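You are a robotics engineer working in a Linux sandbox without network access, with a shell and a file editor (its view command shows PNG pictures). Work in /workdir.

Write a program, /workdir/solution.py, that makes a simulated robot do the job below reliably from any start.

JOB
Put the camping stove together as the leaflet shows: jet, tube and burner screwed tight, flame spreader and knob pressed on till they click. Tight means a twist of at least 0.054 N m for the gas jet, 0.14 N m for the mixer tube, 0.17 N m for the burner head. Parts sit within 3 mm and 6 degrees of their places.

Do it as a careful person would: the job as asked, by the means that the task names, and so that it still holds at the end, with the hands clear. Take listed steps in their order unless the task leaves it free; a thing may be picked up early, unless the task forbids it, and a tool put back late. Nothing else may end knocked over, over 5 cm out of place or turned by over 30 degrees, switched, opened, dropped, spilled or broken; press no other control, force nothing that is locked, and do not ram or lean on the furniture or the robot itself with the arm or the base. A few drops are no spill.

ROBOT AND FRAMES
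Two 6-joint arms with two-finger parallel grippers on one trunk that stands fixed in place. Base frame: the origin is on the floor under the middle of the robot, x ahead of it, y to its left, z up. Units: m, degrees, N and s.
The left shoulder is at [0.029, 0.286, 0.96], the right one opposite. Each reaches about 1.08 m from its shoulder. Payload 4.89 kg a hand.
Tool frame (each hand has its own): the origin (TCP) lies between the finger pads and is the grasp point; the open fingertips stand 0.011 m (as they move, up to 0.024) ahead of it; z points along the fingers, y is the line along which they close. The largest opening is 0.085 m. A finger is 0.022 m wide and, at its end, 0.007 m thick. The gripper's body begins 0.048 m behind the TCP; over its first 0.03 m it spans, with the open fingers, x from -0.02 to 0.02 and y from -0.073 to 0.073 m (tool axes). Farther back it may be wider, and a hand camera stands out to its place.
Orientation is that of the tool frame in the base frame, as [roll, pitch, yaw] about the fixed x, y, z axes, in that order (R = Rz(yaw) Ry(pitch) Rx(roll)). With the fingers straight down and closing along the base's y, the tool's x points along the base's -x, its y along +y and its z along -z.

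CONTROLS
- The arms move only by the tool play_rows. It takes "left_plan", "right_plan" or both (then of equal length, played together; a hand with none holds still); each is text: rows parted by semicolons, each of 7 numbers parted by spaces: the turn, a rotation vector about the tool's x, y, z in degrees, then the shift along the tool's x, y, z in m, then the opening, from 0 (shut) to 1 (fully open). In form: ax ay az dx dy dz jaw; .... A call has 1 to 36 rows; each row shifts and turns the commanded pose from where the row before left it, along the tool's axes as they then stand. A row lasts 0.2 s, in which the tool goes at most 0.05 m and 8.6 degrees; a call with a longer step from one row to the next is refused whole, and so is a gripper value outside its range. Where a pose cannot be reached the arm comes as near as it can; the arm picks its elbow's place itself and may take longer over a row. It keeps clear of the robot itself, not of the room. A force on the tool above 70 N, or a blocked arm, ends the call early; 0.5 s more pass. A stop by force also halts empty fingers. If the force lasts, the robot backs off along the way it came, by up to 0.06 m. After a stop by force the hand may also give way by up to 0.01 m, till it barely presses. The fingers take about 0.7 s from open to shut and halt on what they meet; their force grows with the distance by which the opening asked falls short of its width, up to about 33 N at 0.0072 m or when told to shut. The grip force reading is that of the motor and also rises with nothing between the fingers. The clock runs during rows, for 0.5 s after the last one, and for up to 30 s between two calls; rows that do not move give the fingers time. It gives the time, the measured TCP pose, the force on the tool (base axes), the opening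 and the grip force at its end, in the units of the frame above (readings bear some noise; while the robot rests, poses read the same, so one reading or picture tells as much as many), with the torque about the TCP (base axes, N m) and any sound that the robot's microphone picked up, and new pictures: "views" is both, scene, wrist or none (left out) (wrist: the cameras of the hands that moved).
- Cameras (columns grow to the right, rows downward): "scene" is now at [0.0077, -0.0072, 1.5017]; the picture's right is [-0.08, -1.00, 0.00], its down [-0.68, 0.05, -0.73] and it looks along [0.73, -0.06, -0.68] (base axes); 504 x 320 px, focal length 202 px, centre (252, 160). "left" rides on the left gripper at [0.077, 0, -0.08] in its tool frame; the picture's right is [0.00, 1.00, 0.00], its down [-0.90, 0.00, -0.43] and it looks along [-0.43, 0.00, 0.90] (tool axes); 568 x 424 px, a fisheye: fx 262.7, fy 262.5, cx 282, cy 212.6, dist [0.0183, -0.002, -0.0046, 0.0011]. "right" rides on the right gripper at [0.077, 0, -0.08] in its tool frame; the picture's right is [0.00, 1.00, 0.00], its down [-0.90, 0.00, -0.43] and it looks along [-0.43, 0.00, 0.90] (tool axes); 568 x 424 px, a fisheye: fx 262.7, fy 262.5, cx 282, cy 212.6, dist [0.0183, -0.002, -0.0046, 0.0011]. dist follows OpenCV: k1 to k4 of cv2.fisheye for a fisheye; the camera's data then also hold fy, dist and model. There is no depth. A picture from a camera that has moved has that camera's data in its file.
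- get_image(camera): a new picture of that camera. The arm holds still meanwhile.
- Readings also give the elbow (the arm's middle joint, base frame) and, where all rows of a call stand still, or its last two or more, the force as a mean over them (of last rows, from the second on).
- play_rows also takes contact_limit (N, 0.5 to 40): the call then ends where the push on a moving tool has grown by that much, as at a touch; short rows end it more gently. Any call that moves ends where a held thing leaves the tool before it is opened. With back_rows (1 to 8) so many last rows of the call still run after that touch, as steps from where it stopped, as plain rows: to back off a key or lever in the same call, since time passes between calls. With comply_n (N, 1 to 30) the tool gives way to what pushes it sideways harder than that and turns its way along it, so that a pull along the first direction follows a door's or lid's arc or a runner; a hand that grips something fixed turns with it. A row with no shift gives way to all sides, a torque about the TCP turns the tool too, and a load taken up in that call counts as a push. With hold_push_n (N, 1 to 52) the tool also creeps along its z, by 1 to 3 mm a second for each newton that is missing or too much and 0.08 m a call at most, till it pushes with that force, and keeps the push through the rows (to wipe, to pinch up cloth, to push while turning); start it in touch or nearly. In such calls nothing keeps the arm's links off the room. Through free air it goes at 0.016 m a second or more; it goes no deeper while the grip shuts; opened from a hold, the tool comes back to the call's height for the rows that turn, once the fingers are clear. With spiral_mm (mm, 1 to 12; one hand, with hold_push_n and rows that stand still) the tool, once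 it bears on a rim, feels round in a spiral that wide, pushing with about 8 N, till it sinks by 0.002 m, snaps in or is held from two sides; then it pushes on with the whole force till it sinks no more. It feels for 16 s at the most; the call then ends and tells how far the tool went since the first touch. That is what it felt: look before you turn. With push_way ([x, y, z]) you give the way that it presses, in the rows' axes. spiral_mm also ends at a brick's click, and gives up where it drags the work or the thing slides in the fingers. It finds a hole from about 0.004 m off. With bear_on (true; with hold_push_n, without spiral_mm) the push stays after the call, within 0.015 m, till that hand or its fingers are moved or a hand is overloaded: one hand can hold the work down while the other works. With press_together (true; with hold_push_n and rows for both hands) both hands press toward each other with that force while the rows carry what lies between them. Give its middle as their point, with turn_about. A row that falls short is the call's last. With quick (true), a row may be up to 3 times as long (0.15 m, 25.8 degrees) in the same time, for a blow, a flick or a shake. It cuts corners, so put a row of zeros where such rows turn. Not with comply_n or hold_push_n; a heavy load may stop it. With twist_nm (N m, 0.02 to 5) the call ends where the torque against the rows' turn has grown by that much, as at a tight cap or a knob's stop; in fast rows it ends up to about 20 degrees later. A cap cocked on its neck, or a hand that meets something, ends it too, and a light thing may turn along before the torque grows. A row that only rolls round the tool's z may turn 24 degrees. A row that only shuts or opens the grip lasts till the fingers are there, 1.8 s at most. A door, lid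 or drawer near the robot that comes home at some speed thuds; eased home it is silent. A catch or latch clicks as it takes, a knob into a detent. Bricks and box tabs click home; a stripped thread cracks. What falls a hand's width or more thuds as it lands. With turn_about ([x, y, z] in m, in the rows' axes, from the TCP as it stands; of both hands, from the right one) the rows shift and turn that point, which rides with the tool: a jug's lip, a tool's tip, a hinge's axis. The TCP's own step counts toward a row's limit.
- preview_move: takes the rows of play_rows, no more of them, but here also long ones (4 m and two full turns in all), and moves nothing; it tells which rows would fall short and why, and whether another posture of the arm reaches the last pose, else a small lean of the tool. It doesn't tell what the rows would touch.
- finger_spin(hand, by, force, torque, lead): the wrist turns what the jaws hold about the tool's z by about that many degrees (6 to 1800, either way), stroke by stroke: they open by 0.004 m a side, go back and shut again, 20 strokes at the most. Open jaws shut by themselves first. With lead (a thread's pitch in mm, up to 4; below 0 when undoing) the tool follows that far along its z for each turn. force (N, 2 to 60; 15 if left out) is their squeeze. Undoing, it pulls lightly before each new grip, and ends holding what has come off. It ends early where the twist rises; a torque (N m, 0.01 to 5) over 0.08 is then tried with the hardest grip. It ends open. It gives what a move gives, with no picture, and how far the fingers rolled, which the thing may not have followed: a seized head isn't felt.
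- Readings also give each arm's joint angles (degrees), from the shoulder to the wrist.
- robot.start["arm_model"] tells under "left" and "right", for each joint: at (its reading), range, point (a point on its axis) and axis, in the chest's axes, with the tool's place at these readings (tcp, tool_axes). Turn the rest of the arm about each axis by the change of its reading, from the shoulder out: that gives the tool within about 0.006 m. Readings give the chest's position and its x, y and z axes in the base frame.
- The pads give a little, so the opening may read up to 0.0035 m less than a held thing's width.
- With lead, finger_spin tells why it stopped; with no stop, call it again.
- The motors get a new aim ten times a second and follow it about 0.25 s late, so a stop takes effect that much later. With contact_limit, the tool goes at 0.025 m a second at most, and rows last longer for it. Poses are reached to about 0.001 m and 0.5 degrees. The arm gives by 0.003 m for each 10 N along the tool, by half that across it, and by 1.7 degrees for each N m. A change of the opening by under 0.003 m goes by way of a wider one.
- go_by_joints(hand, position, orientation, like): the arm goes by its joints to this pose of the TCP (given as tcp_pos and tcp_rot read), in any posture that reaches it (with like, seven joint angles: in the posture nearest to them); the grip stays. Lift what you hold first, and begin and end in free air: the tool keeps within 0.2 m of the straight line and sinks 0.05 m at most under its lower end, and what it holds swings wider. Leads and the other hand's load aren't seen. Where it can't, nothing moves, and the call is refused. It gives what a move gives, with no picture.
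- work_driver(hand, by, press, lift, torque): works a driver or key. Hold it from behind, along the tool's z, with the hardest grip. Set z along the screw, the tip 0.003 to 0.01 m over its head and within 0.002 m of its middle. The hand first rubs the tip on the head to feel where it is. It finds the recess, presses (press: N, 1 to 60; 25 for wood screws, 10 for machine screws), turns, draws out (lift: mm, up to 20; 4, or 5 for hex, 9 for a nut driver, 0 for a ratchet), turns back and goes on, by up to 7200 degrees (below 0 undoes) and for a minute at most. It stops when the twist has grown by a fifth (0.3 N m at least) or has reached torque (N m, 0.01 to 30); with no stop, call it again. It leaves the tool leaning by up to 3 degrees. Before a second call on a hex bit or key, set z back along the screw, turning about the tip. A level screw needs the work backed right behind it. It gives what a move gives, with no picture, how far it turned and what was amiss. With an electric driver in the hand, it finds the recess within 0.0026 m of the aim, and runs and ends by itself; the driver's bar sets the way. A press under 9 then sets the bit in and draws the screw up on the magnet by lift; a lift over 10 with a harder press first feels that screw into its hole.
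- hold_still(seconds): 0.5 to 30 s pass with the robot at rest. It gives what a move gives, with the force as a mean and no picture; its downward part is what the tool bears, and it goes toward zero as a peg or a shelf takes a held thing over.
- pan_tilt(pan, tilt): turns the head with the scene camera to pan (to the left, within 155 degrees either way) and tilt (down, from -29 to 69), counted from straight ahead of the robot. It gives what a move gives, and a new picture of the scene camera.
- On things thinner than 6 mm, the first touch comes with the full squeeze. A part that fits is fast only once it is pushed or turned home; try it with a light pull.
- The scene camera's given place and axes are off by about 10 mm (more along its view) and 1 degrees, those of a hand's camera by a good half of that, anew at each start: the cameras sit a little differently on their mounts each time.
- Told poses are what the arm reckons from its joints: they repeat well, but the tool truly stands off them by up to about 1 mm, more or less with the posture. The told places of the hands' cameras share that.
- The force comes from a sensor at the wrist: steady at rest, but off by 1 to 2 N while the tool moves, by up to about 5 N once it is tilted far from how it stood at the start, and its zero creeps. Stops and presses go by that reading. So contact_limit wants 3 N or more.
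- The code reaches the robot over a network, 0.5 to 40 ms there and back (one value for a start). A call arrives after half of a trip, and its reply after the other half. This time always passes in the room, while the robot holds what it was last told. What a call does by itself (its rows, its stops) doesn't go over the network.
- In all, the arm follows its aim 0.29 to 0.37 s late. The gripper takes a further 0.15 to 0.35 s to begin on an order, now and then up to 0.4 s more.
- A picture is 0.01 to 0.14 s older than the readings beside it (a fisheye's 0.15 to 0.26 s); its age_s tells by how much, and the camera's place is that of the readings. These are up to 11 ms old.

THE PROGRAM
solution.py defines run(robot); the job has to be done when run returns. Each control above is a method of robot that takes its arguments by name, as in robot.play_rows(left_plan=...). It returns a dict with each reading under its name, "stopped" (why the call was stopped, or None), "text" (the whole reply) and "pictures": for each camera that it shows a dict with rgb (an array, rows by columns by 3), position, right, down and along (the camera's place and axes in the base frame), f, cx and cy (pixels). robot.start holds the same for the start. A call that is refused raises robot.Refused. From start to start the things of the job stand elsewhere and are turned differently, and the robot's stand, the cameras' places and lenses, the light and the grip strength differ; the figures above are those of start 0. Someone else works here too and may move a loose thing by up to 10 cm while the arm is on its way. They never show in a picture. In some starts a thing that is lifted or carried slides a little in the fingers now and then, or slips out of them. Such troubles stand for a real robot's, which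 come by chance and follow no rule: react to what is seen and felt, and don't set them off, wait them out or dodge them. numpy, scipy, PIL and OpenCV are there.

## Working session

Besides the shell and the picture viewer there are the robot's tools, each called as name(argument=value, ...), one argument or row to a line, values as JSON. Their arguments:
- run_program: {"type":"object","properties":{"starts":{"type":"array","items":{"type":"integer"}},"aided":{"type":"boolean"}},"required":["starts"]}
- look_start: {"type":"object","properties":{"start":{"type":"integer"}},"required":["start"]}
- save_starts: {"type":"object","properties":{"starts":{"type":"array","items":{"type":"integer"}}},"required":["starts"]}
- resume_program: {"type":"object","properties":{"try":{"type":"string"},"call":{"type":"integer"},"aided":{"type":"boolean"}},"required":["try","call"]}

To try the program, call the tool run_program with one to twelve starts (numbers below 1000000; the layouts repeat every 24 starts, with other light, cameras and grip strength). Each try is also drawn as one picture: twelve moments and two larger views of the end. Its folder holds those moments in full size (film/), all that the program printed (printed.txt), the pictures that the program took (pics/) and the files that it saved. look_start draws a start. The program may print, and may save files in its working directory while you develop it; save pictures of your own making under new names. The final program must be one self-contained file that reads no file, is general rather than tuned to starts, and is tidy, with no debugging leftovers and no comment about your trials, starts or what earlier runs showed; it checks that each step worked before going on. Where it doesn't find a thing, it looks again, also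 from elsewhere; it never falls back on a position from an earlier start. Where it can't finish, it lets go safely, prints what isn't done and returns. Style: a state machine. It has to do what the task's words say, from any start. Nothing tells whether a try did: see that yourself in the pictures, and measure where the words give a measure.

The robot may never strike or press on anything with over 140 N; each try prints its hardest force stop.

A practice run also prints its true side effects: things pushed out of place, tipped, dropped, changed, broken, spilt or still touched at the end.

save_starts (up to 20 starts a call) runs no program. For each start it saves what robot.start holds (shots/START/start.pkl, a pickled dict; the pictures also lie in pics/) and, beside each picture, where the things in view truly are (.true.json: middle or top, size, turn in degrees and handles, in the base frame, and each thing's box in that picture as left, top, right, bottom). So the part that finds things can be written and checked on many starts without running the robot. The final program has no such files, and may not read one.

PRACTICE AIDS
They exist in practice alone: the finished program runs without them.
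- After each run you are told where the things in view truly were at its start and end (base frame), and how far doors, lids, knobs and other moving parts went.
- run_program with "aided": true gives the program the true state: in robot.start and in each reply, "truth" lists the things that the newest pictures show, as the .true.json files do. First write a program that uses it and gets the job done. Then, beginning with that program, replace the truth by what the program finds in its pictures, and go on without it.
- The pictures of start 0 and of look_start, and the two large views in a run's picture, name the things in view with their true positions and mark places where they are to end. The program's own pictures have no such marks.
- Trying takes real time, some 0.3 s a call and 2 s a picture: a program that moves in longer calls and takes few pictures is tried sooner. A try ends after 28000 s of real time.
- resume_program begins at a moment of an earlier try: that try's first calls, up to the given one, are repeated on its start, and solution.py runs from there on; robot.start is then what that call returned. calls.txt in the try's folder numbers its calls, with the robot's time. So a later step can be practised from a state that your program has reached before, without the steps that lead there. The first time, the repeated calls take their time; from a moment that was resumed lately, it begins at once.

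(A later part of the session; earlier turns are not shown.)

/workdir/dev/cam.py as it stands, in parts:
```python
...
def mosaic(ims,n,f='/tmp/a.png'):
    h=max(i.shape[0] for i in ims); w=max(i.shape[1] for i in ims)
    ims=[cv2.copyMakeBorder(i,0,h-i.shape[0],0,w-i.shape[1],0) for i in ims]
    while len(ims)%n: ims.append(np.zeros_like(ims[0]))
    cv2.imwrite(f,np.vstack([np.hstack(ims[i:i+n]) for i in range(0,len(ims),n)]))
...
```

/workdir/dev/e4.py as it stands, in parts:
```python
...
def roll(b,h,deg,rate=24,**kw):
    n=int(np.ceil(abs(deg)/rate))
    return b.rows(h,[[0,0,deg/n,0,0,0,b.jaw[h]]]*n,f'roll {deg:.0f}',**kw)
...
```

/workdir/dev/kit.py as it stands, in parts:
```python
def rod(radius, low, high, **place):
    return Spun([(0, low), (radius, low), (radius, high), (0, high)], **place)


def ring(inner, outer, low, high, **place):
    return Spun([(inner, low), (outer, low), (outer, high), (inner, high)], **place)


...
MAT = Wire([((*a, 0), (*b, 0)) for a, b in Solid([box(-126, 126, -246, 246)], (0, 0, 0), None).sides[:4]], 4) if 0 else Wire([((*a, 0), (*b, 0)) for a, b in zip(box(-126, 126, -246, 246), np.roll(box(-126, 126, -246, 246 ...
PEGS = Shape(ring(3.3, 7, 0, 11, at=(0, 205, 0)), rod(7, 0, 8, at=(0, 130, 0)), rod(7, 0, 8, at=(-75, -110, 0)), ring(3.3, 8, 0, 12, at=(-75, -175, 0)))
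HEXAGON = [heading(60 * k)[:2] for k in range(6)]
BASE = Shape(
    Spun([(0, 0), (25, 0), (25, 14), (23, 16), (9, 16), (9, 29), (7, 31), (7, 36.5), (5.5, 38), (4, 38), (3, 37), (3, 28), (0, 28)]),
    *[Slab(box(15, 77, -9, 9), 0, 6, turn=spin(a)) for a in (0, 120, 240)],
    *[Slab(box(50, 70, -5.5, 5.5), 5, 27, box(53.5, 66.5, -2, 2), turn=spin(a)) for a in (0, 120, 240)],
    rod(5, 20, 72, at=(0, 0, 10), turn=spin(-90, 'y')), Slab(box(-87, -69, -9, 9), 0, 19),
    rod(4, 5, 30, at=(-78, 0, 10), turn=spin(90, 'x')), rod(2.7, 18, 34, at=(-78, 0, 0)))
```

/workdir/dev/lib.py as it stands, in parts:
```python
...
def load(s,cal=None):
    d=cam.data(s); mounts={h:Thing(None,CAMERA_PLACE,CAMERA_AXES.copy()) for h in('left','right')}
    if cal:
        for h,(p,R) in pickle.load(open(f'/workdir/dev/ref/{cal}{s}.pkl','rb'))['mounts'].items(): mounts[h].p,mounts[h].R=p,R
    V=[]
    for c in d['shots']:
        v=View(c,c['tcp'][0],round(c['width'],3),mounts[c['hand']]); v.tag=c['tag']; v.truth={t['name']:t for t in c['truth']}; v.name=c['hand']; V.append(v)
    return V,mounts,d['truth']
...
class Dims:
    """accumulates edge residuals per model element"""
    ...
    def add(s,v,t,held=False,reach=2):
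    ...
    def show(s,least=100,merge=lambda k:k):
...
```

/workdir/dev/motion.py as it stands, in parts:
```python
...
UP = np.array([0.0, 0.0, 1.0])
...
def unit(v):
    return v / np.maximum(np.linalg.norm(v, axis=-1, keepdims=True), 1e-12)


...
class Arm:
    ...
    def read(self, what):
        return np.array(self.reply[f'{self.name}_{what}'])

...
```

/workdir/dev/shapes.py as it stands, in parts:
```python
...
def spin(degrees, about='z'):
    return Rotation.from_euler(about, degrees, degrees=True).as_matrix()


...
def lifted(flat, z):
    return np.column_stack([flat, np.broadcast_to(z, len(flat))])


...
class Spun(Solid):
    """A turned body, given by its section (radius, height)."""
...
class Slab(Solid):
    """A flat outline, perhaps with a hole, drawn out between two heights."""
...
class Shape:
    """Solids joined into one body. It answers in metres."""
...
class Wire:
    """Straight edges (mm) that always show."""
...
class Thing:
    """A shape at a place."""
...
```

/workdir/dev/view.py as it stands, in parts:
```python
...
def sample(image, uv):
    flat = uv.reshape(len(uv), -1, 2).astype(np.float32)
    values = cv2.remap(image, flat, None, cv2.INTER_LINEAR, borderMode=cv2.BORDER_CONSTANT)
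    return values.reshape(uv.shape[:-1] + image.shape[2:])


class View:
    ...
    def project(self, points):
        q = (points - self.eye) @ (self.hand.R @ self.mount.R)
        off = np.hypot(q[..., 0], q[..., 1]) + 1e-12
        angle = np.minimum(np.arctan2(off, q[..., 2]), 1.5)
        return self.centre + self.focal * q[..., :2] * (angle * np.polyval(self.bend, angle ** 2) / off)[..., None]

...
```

View /tmp/a.png

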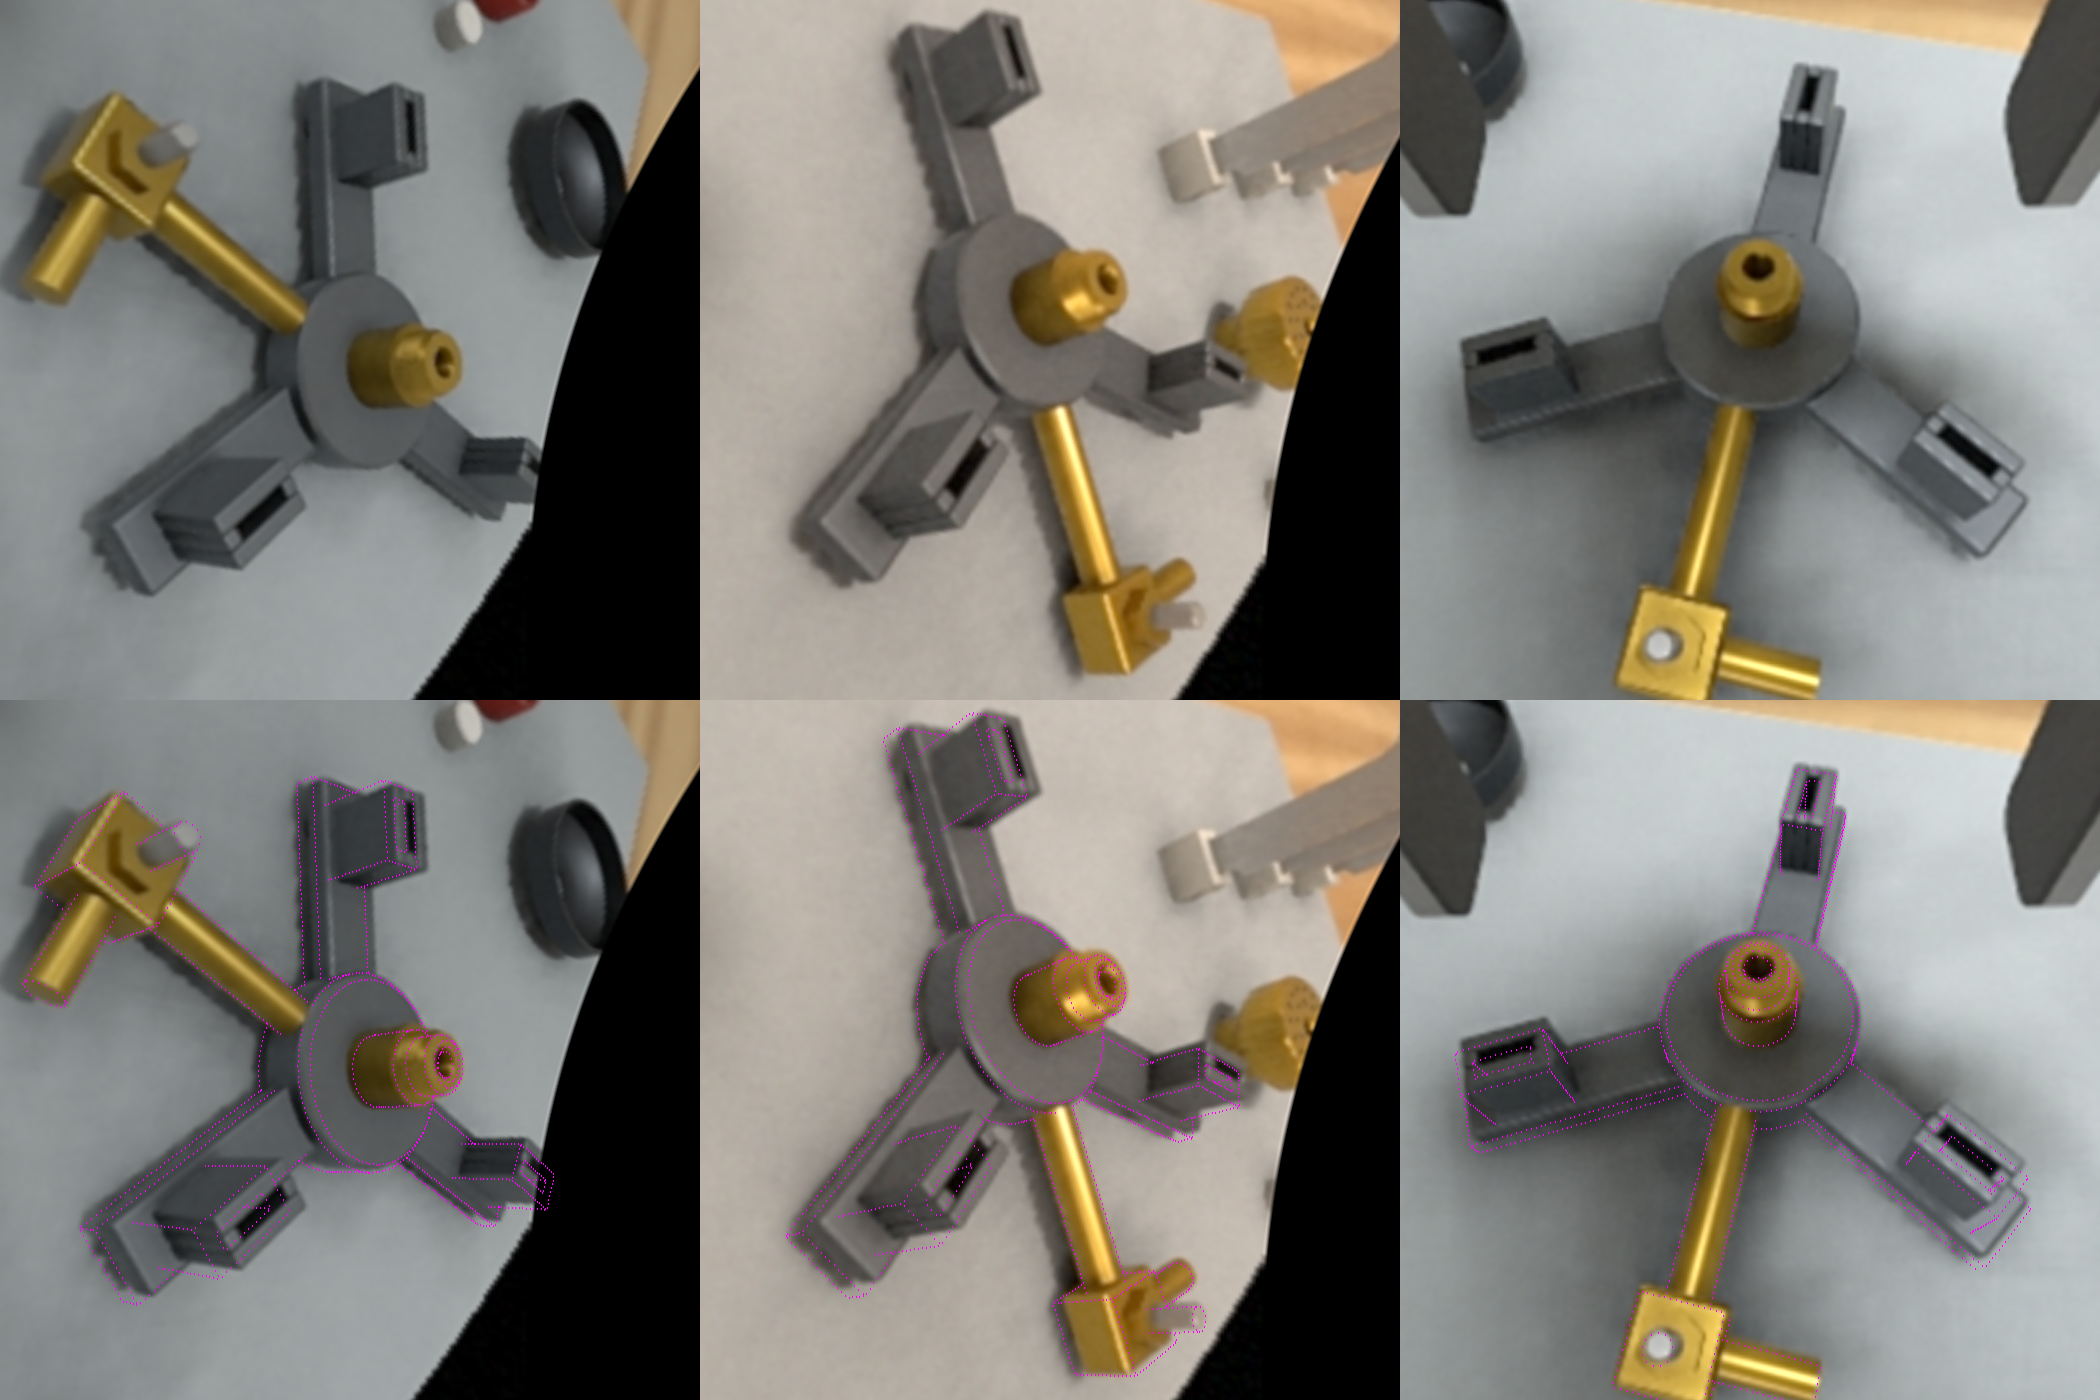

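```bash
cd /workdir/dev; export OMP_NUM_THREADS=1 OPENBLAS_NUM_THREADS=1; sed -i 's/box(15, 77, -9, 9), 0, 6/box(15, 76, -9, 9), 3, 11/; s/box(50, 70, -5.5, 5.5), 5, 27, box(53.5, 66.5, -2, 2)/box(48, 68, -5.5, 5.5), 10, 31, box(51.5, 64.5, -2, 2)/; s/(25, 14), (23, 16), (9, 16), (9, 29), (7, 31)/(25, 16), (9.3, 16), (9.3, 29), (7, 31)/' kit.py
cat > t3.py <<'E'
from lib import *
D=Dims()
for s in (4,8,11,13,19,22,15,1,2,5,16,17):
    V,mounts,T=load(s,sys.argv[1]); c=np.array(T['stove base']['centre'])+[0.006,0,0]; c[2]=.751
    b=Thing(BASE,c,np.eye(3))
    for v in V:
        if np.linalg.norm(v.eye-c)<.25: D.add(v,b,reach=float(sys.argv[2]))
D.show(250,lambda k:((1 if k[0]<4 else 4) if 0<k[0]<7 else k[0],)+k[1:])
E
python3 t3.py a 2.5 | tr -d '(),' | sed "s/'//g"
```

```text
0 circ 25.0 0.0 n 4002 d [-0.47 -1.48] q 0.2
0 circ 25.0 16.0 n 13783 d [-0.26 -1.53] q 0.3
0 circ 3.0 37.0 n 1469 d [0.07 0.24] q 0.4
0 circ 4.0 38.0 n 2024 d [-0.83 -0.6 ] q 0.37
0 circ 5.5 38.0 n 2814 d [0.2  0.92] q 0.16
0 circ 7.0 31.0 n 1994 d [0.2  0.68] q 0.1
0 circ 7.0 36.5 n 3445 d [0.02 0.71] q 0.31
0 circ 9.3 16.0 n 2726 d [ 0.3  -0.66] q 0.41
0 circ 9.3 29.0 n 3725 d [0.55 0.17] q 0.29
0 sil 25.0 8.0 n 1636 d [-0.07 -0.  ] q 0.31
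0 sil 3.0 32.5 n 287 d [-0.03 -0.  ] q 0.36
0 sil 7.0 33.75 n 856 d [ 0.27 -0.  ] q 0.17
0 sil 9.3 22.5 n 2160 d [ 0.34 -0.  ] q 0.34
1 line 45.5 -9.0 11.0 dyz n 11116 d [ 0.39 -1.23] q 0.34
1 line 45.5 -9.0 3.0 dyz n 6910 d [0.42 0.31] q 0.29
1 line 45.5 9.0 11.0 dyz n 11165 d [-0.33 -1.22] q 0.35
1 line 45.5 9.0 3.0 dyz n 6842 d [-0.6   0.28] q 0.29
1 line 76.0 -0.0 11.0 dxz n 3590 d [-0.26 -1.42] q 0.38
1 line 76.0 -9.0 7.0 dxy n 1114 d [-0.49  0.7 ] q 0.33
1 line 76.0 0.0 3.0 dxz n 1144 d [-0.29  1.1 ] q 0.29
1 line 76.0 9.0 7.0 dxy n 1182 d [-0.58 -0.51] q 0.36
10 circ 2.7 34.0 n 1090 d [-0.35  0.15] q 0.33
10 sil 2.7 26.0 n 1685 d [0. 0.] q 0.3
4 line 48.0 -5.5 20.5 dxy n 3908 d [0.34 0.07] q 0.35
4 line 48.0 0.0 31.0 dxz n 2743 d [ 0.14 -0.45] q 0.38
4 line 48.0 5.5 20.5 dxy n 3882 d [0.25 0.05] q 0.36
4 line 51.5 -2.0 20.5 dxy n 509 d [ 0.08 -0.06] q 0.26
4 line 51.5 0.0 31.0 dxz n 1011 d [ 0.23 -0.  ] q 0.43
4 line 51.5 2.0 20.5 dxy n 513 d [-0.33  0.2 ] q 0.26
4 line 58.0 -2.0 31.0 dyz n 3167 d [ 0.39 -0.04] q 0.44
4 line 58.0 -5.5 31.0 dyz n 4867 d [-0.32 -0.29] q 0.4
4 line 58.0 2.0 31.0 dyz n 3163 d [-0.42 -0.07] q 0.43
4 line 58.0 5.5 31.0 dyz n 4851 d [ 0.31 -0.28] q 0.39
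4 line 64.5 -2.0 20.5 dxy n 961 d [0.32 0.1 ] q 0.26
4 line 64.5 0.0 31.0 dxz n 977 d [-0.15 -0.21] q 0.39
4 line 64.5 2.0 20.5 dxy n 957 d [0.12 0.1 ] q 0.28
4 line 68.0 -5.5 20.5 dxy n 2629 d [-0.44 -0.09] q 0.37
4 line 68.0 0.0 31.0 dxz n 2586 d [-0.22 -0.35] q 0.42
4 line 68.0 5.5 20.5 dxy n 2828 d [-0.26  0.02] q 0.35
7 sil 5.0 46.0 n 7789 d [-0.26  0.  ] q 0.3
8 line -69.0 -0.0 19.0 dxz n 1447 d [ 0.26 -1.73] q 0.29
8 line -69.0 -9.0 9.5 dxy n 1005 d [0.46 0.1 ] q 0.27
8 line -69.0 0.0 0.0 dxz n 409 d [0.14 1.25] q 0.22
8 line -69.0 9.0 9.5 dxy n 1082 d [0.41 0.  ] q 0.27
8 line -78.0 -9.0 0.0 dyz n 508 d [-0.02  0.61] q 0.17
8 line -78.0 -9.0 19.0 dyz n 1350 d [ 0.07 -0.82] q 0.27
8 line -78.0 9.0 0.0 dyz n 744 d [-0.13  1.45] q 0.2
8 line -78.0 9.0 19.0 dyz n 1354 d [-0.12 -0.8 ] q 0.34
8 line -87.0 -0.0 0.0 dxz n 626 d [-0.47  2.68] q 0.3
8 line -87.0 -9.0 9.5 dxy n 938 d [-0.22 -0.64] q 0.34
8 line -87.0 0.0 19.0 dxz n 1206 d [ 0.   -1.12] q 0.31
8 line -87.0 9.0 9.5 dxy n 841 d [-0.45 -0.14] q 0.27
9 circ 4.0 30.0 n 1374 d [ 0.1  -0.05] q 0.37
9 sil 4.0 17.5 n 3145 d [ 0.09 -0.  ] q 0.34
```

```bash
cd /workdir/dev; export OMP_NUM_THREADS=1 OPENBLAS_NUM_THREADS=1; python3 - <<'E'
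import re
s=open('kit.py').read()
s=s[:s.index('BASE = Shape(')]+'''BASE = Shape(
    Spun([(0, 0), (24.9, 0), (24.9, 14.7), (9.6, 15), (9.6, 29), (7.2, 31.5), (7.2, 37.6), (3.1, 37.6), (3.1, 28), (0, 28)]),
    *[Slab(box(15, 75.7, -8.6, 8.6), 3.3, 9.8, turn=spin(a)) for a in (0, 120, 240)],
    *[Slab(box(48.2, 67.8, -5.7, 5.7), 9, 30.7, box(51.6, 64.4, -1.6, 1.6), turn=spin(a)) for a in (0, 120, 240)],
    rod(4.7, 20, 72, at=(0, 0, 10), turn=spin(-90, 'y')), Slab(box(-87.1, -68.8, -9, 9), 2, 18),
    rod(4.1, 5, 30, at=(-78, 0, 10), turn=spin(90, 'x')), rod(2.6, 17, 34, at=(-78, 0, 0)))
'''
s=re.sub(r'MAT = .*\n','''MAT_CORNERS = lifted(box(-126, 126, -246, 246), 0)
MAT = Wire(zip(MAT_CORNERS, np.roll(MAT_CORNERS, -1, axis=0)), 4)
''',s)
s=s.replace("ring(3.3, 7, 0, 11,","ring(2.6, 7.1, 0, 11.2,").replace("ring(3.3, 8, 0, 12,","ring(2.7, 8.1, 0, 11.2,").replace("rod(7, 0, 8,","rod(6.9, 0, 8.2,")
open('kit.py','w').write(s)
E
python3 -c "
from lib import *
ims=[]
for s,k in((11,0),(19,0),(8,2),(13,0)):
    V,mounts,T=load(s,'a'); c=np.array(T['stove base']['centre'])+[0.001,0,0]; c[2]=.751
    o=c+[.045,-.11-.052*k,0]
    B=[v for v in V if sample(v.free,v.project(o+np.array([[0,0,0],[0,0,.1],[.03,0,.1]]))).min()>.9 and (v.eye-o)[1]*(1-k)>0]
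    v=max(B,key=lambda v:abs(unit(v.eye-o-.06*UP)[1])/np.linalg.norm(v.eye-o))
    x,z=np.meshgrid(np.arange(-300,450)*.0001,np.arange(1200,-100,-1)*.0001)
    m=sample(v.tone,v.project(o+np.stack([x,0*x+.0015*(1-k),z],-1)))[:,:,::-1]
    m=np.ascontiguousarray(np.clip(m*130,0,255).astype(np.uint8))
    for i in range(0,1300,100): m[i,:,1]=200
    for i in range(0,750,100): m[:,i,1]=200
    ims.append(cv2.resize(m,None,fx=.6,fy=.6,interpolation=cv2.INTER_AREA))
mosaic(ims,4)"
```

```text
(no output)
```

View /tmp/a.png

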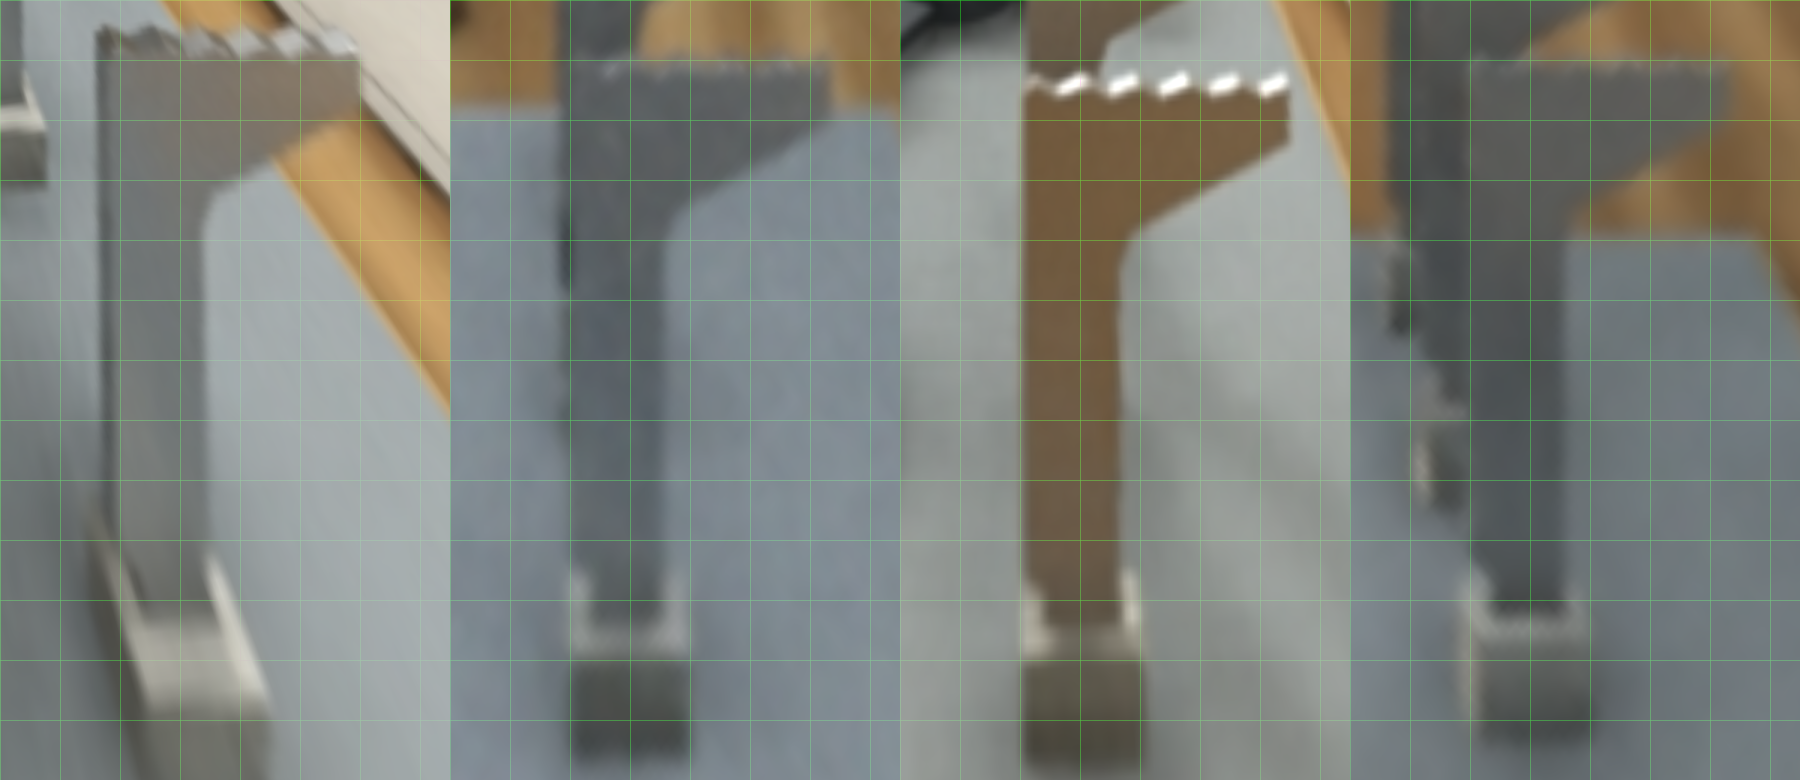

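```bash
cd /workdir; ls; ls dev
```

```text
dev
pics
runs
shots
solution.py
start0
tab.py
ba0.py
base0.py
cam.py
debug.py
e1.py
e2.py
e3.py
e4.py
e5.py
e5lib.py
e6.py
e7.py
e8.py
he0.npy
head.py
kit.py
l.sh
lib.py
motion.py
ref
refcal.py
shapes.py
t1.py
t2.py
t3.py
view.py
zfix.py
```

```bash
cd /workdir/dev; cat head.py motion.py shapes.py
```

```text
from functools import cache

import cv2
import numpy as np
from scipy.spatial.transform import Rotation

UP = np.array([0.0, 0.0, 1.0])
FLIP = np.diag([-1.0, 1.0, -1.0])
FULL_OPENING = 0.0852


class Trouble(Exception):
    """A step went otherwise than planned."""


def unit(v):
    return v / np.maximum(np.linalg.norm(v, axis=-1, keepdims=True), 1e-12)


def wrap(degrees):
    return (degrees + 180.0) % 360.0 - 180.0


def heading(degrees):
    return np.array([np.cos(np.radians(degrees)), np.sin(np.radians(degrees)), 0.0])


def bearing(v):
    return np.degrees(np.arctan2(v[1], v[0]))


def tool(yaw, lean=0.0, side=0.0):
    """Tool axes: fingers down, tipped by `lean` toward the heading `yaw` and by `side` across it."""
    return Rotation.from_euler('ZYX', [yaw, -lean, side], degrees=True).as_matrix() @ FLIP


def finger_reach(width):
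    """How far the fingertips stand ahead of the TCP at this opening."""
    return np.sqrt(0.05715 ** 2 - (width / 2 - 0.0053) ** 2) - 0.0324


class Arm:
    """One arm: what it can reach, and moves in the base frame."""

    UPPER_AND_FOREARM, WRIST_LINK, WRIST_TO_TCP, WRIST_OFFSET = 0.8168, 0.1002, 0.2419, 0.134

    def __init__(self, robot, name):
        self.robot, self.name = robot, name
        self.sign = 1 if name == 'left' else -1
        self.shoulder = np.add(robot.start['chest position'], robot.start['arm_model'][name]['point'][0])
        self.reply = robot.start
        self.opening = FULL_OPENING
        self.aim = self.pose()

    def read(self, what):
        return np.array(self.reply[f'{self.name}_{what}'])

    def pose(self):
        return self.read('tcp_pos'), Rotation.from_euler('xyz', self.read('tcp_rot'), degrees=True).as_matrix()

    def plane(self, p, R):
        """Heading of the vertical plane in which the arm folds to reach a pose."""
        wrist = p - self.WRIST_TO_TCP * R[:, 2] - self.shoulder
        return bearing(wrist) + self.sign * np.degrees(np.arcsin(self.WRIST_OFFSET / np.hypot(*wrist[:2])))

    def angles(self, p, R):
        """Yaw, lean and side of tool axes, with the yaw counted within the wrist's range."""
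        yaw, lean, side = Rotation.from_matrix(R @ FLIP).as_euler('ZYX', degrees=True)
        plane = self.plane(p, R)
        return np.array([plane + wrap(yaw - plane), -lean, side])

    def slack(self, p, R):
        """How much farther the arm could stretch at this pose, and its wrist's roll there."""
        plane = self.plane(p, R)
        across = heading(plane + 90)
        link = unit(np.cross(R[:, 2], across))
        wrist = p - self.WRIST_TO_TCP * R[:, 2] - self.WRIST_LINK * link - self.shoulder
        roll = np.degrees(np.arctan2(R[:, 1] @ link, -R[:, 0] @ link))
        return self.UPPER_AND_FOREARM - np.hypot(wrist @ heading(plane), wrist[2]), roll

    def reaches(self, p, R, margin=0.004):
        slack, roll = self.slack(p, R)
        return slack > margin and abs(roll) < 168 and abs(R[:, 2] @ heading(self.plane(p, R) + 90)) < 0.92

    def play(self, rows, **options):
        plan = ';'.join(' '.join(f'{v:.6f}' for v in row) for row in rows)
        self.reply = self.robot.play_rows(**{self.name + '_plan': plan}, **options)
        return self.reply['stopped']

    def row(self, turn=(0, 0, 0), shift=(0, 0, 0), opening=None):
        return [*turn, *shift, np.clip((self.opening if opening is None else opening) / FULL_OPENING, 0, 1)]

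    def follow(self, poses, rest=1, **options):
        """Steps through closely spaced poses; returns why it was stopped, or None."""
        rows = []
        for p, R in poses:
            p0, R0 = self.aim
            rows.append(self.row(Rotation.from_matrix(R0.T @ R).as_rotvec(degrees=True), R0.T @ (p - p0)))
            self.aim = p, R
        rows += [self.row()] * rest
        for first in range(0, len(rows), 36):
            stopped = self.play(rows[first:first + 36], **options)
            if stopped or 'out of reach' in self.reply['text']:
                self.aim = self.pose()
                return stopped or 'out of reach'
        if np.linalg.norm(self.pose()[0] - self.aim[0]) > 0.0015:
            self.aim = self.pose()
        return None

    def line(self, start, end, step=0.04):
        a, b = self.angles(*start), self.angles(*end)
        count = int(np.ceil(max(np.linalg.norm(end[0] - start[0]) / step, np.linalg.norm(b - a) / 7.5, 1)))
        return [(start[0] + (end[0] - start[0]) * k, tool(*(a + (b - a) * k))) for k in np.arange(1, count + 1) / count]

    def move(self, *waypoints, step=0.04, **options):
        poses = [self.aim]
        for waypoint in waypoints:
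            poses += self.line(poses[-1], waypoint, step)
        stopped = self.follow(poses[1:], **options)
        if stopped:
            raise Trouble(f'{self.name} arm: {stopped}')

    def feel(self, way, force=5):
        """Creeps along `way`; tells whether it touched something."""
        p, R = self.aim
        stopped = self.follow(self.line(self.aim, (p + way, R), 0.003), rest=0, contact_limit=force)
        if stopped and 'as much as was asked' not in stopped:
            raise Trouble(f'{self.name} arm: {stopped}')
        return bool(stopped)

    def grip(self, opening):
        self.opening = opening
        self.play([self.row()])
        return float(self.read('width'))


MM = 0.001
RASTER = 0.1


def spin(degrees, about='z'):
    return Rotation.from_euler(about, degrees, degrees=True).as_matrix()


def along(a, b, gap):
    """Evenly spread points between a and b."""
    count = max(int(round(np.linalg.norm(np.subtract(b, a)) / gap)), 1)
    return a + np.outer((np.arange(count) + 0.5) / count, np.subtract(b, a))


def box(x0, x1, y0, y1):
    return [(x0, y0), (x1, y0), (x1, y1), (x0, y1)]


def lifted(flat, z):
    return np.column_stack([flat, np.broadcast_to(z, len(flat))])


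class Solid:
    """A body made from a flat outline, set at a place in its shape. Lengths are in mm."""

    def __init__(self, outlines, at, turn):
        self.outlines = [np.array(outline, float) for outline in outlines]
        self.at, self.turn = np.array(at, float), np.eye(3) if turn is None else turn
        self.sides = [(a, b) for o in self.outlines for a, b in zip(o, np.roll(o, -1, axis=0))]
        self.corner = self.outlines[0].min(axis=0) - 1
        size = ((self.outlines[0].max(axis=0) + 1 - self.corner) / RASTER).astype(int)
        drawing = np.zeros(size[::-1], np.uint8)
        cv2.fillPoly(drawing, [np.int32((o - self.corner) / RASTER) for o in self.outlines], 1)
        self.core = cv2.erode(drawing, np.ones((5, 5))).T > 0

    def within(self, u, v):
        i = np.clip((u - self.corner[0]) / RASTER, 0, self.core.shape[0] - 1).astype(int)
        j = np.clip((v - self.corner[1]) / RASTER, 0, self.core.shape[1] - 1).astype(int)
        return self.core[i, j]


class Spun(Solid):
    """A turned body, given by its section (radius, height)."""

    def __init__(self, section, at=(0, 0, 0), turn=None):
        super().__init__([section], at, turn)

    def holds(self, p):
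        return self.within(np.maximum(np.hypot(p[..., 0], p[..., 1]), 0.4), p[..., 2])

    @staticmethod
    def circle(r, z, gap):
        count = max(int(2 * np.pi * r / gap), 8)
        ring = np.exp(2j * np.pi * (np.arange(count) + 0.5) / count)
        return lifted(r * np.column_stack([ring.real, ring.imag]), z), lifted(np.column_stack([-ring.imag, ring.real]), 0)

    def edges(self, eye, gap):
        for (before, _), ((r, z), after) in zip(self.sides[-1:] + self.sides, self.sides):
            (dr, dz), length = unit(after - (r, z)), np.linalg.norm(after - (r, z))
            if r > 0 and unit((r, z) - before) @ (dr, dz) < 0.93:
                yield self.circle(r, z, gap)
            cosine = (r * dz + (eye[2] - z) * dr) / (dz * np.hypot(eye[0], eye[1]) + 1e-9)
            if abs(cosine) < 1 and max(r, after[0]) > 0 and length > gap / 2:
                for angle in bearing(eye) + np.degrees(np.arccos(cosine)) * np.array([1, -1]):
                    line = along((r, z), after, gap) @ [heading(angle), UP]
                    yield line, np.tile(dr * heading(angle) + dz * UP, (len(line), 1))

    def skin(self, gap):
        return np.vstack([self.circle(r, z, gap)[0] for a, b in self.sides for r, z in [a, *along(a, b, gap)]])


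class Slab(Solid):
    """A flat outline, perhaps with a hole, drawn out between two heights."""

    def __init__(self, outline, low, high, hole=None, at=(0, 0, 0), turn=None):
        super().__init__([outline] + ([hole] if hole else []), at, turn)
        self.low, self.high = low, high

    def holds(self, p):
        return self.within(p[..., 0], p[..., 1]) & (p[..., 2] > self.low + 0.2) & (p[..., 2] < self.high - 0.2)

    def edges(self, eye, gap):
        for a, b in self.sides:
            corners = np.array([(*b, self.low), (*a, self.low), (*a, self.high), (*b, self.high)])
            for start, end in zip(corners, corners[1:]):
                line = along(start, end, gap)
                yield line, np.tile(unit(end - start), (len(line), 1))

    def skin(self, gap):
        rim = np.vstack([[a, *along(a, b, gap)] for a, b in self.sides])
        face = (np.argwhere(self.core[::int(gap / RASTER), ::int(gap / RASTER)]) * int(gap / RASTER) * RASTER + self.corner)
        walls = [lifted(rim, z) for z in np.linspace(self.low, self.high, int((self.high - self.low) / gap) + 2)]
        return np.vstack(walls + [lifted(face, self.low), lifted(face, self.high)])


class Shape:
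    """Solids joined into one body. It answers in metres."""

    RAY = np.concatenate([[0], np.arange(0.5, 12, 1), np.arange(12, 70, 1.7)])

    def __init__(self, *solids):
        self.solids = solids

    def holds(self, p):
        return np.any([s.holds((p / MM - s.at) @ s.turn) for s in self.solids], axis=0)

    def hides(self, p, eye):
        return self.holds(p[:, None] + unit(eye - p)[:, None] * self.RAY[:, None] * MM).any(axis=1)

    def edges(self, eye, gap):
        """Points and directions of the edges that show from `eye`."""
        lines = [((p @ s.turn.T + s.at) * MM, t @ s.turn.T)
                 for s in self.solids for p, t in s.edges((eye / MM - s.at) @ s.turn, gap / MM)]
        points, tangents = map(np.vstack, zip(*lines))
        shown = ~self.hides(points, eye) & (np.abs(np.sum(unit(eye - points) * tangents, axis=1)) < 0.95)
        return points[shown], tangents[shown]

    @cache
    def skin(self, gap=MM):
        return np.vstack([(s.skin(gap / MM) @ s.turn.T + s.at) * MM for s in self.solids])


class Wire:
    """Straight edges (mm) that always show."""

    def __init__(self, lines, gap):
        pieces = [(along(np.array(a, float), b, gap) * MM, unit(np.subtract(b, a))) for a, b in lines]
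        self.points = np.vstack([p for p, _ in pieces])
        self.tangents = np.vstack([np.tile(t, (len(p), 1)) for p, t in pieces])

    def edges(self, eye, gap):
        return self.points, self.tangents


class Thing:
    """A shape at a place."""

    def __init__(self, shape, p, R):
        self.shape, self.p, self.R = shape, np.array(p, float), R

    @property
    def axis(self):
        return self.R[:, 2]

    def world(self, points):
        return points @ self.R.T + self.p

    def local(self, points):
        return (points - self.p) @ self.R
```

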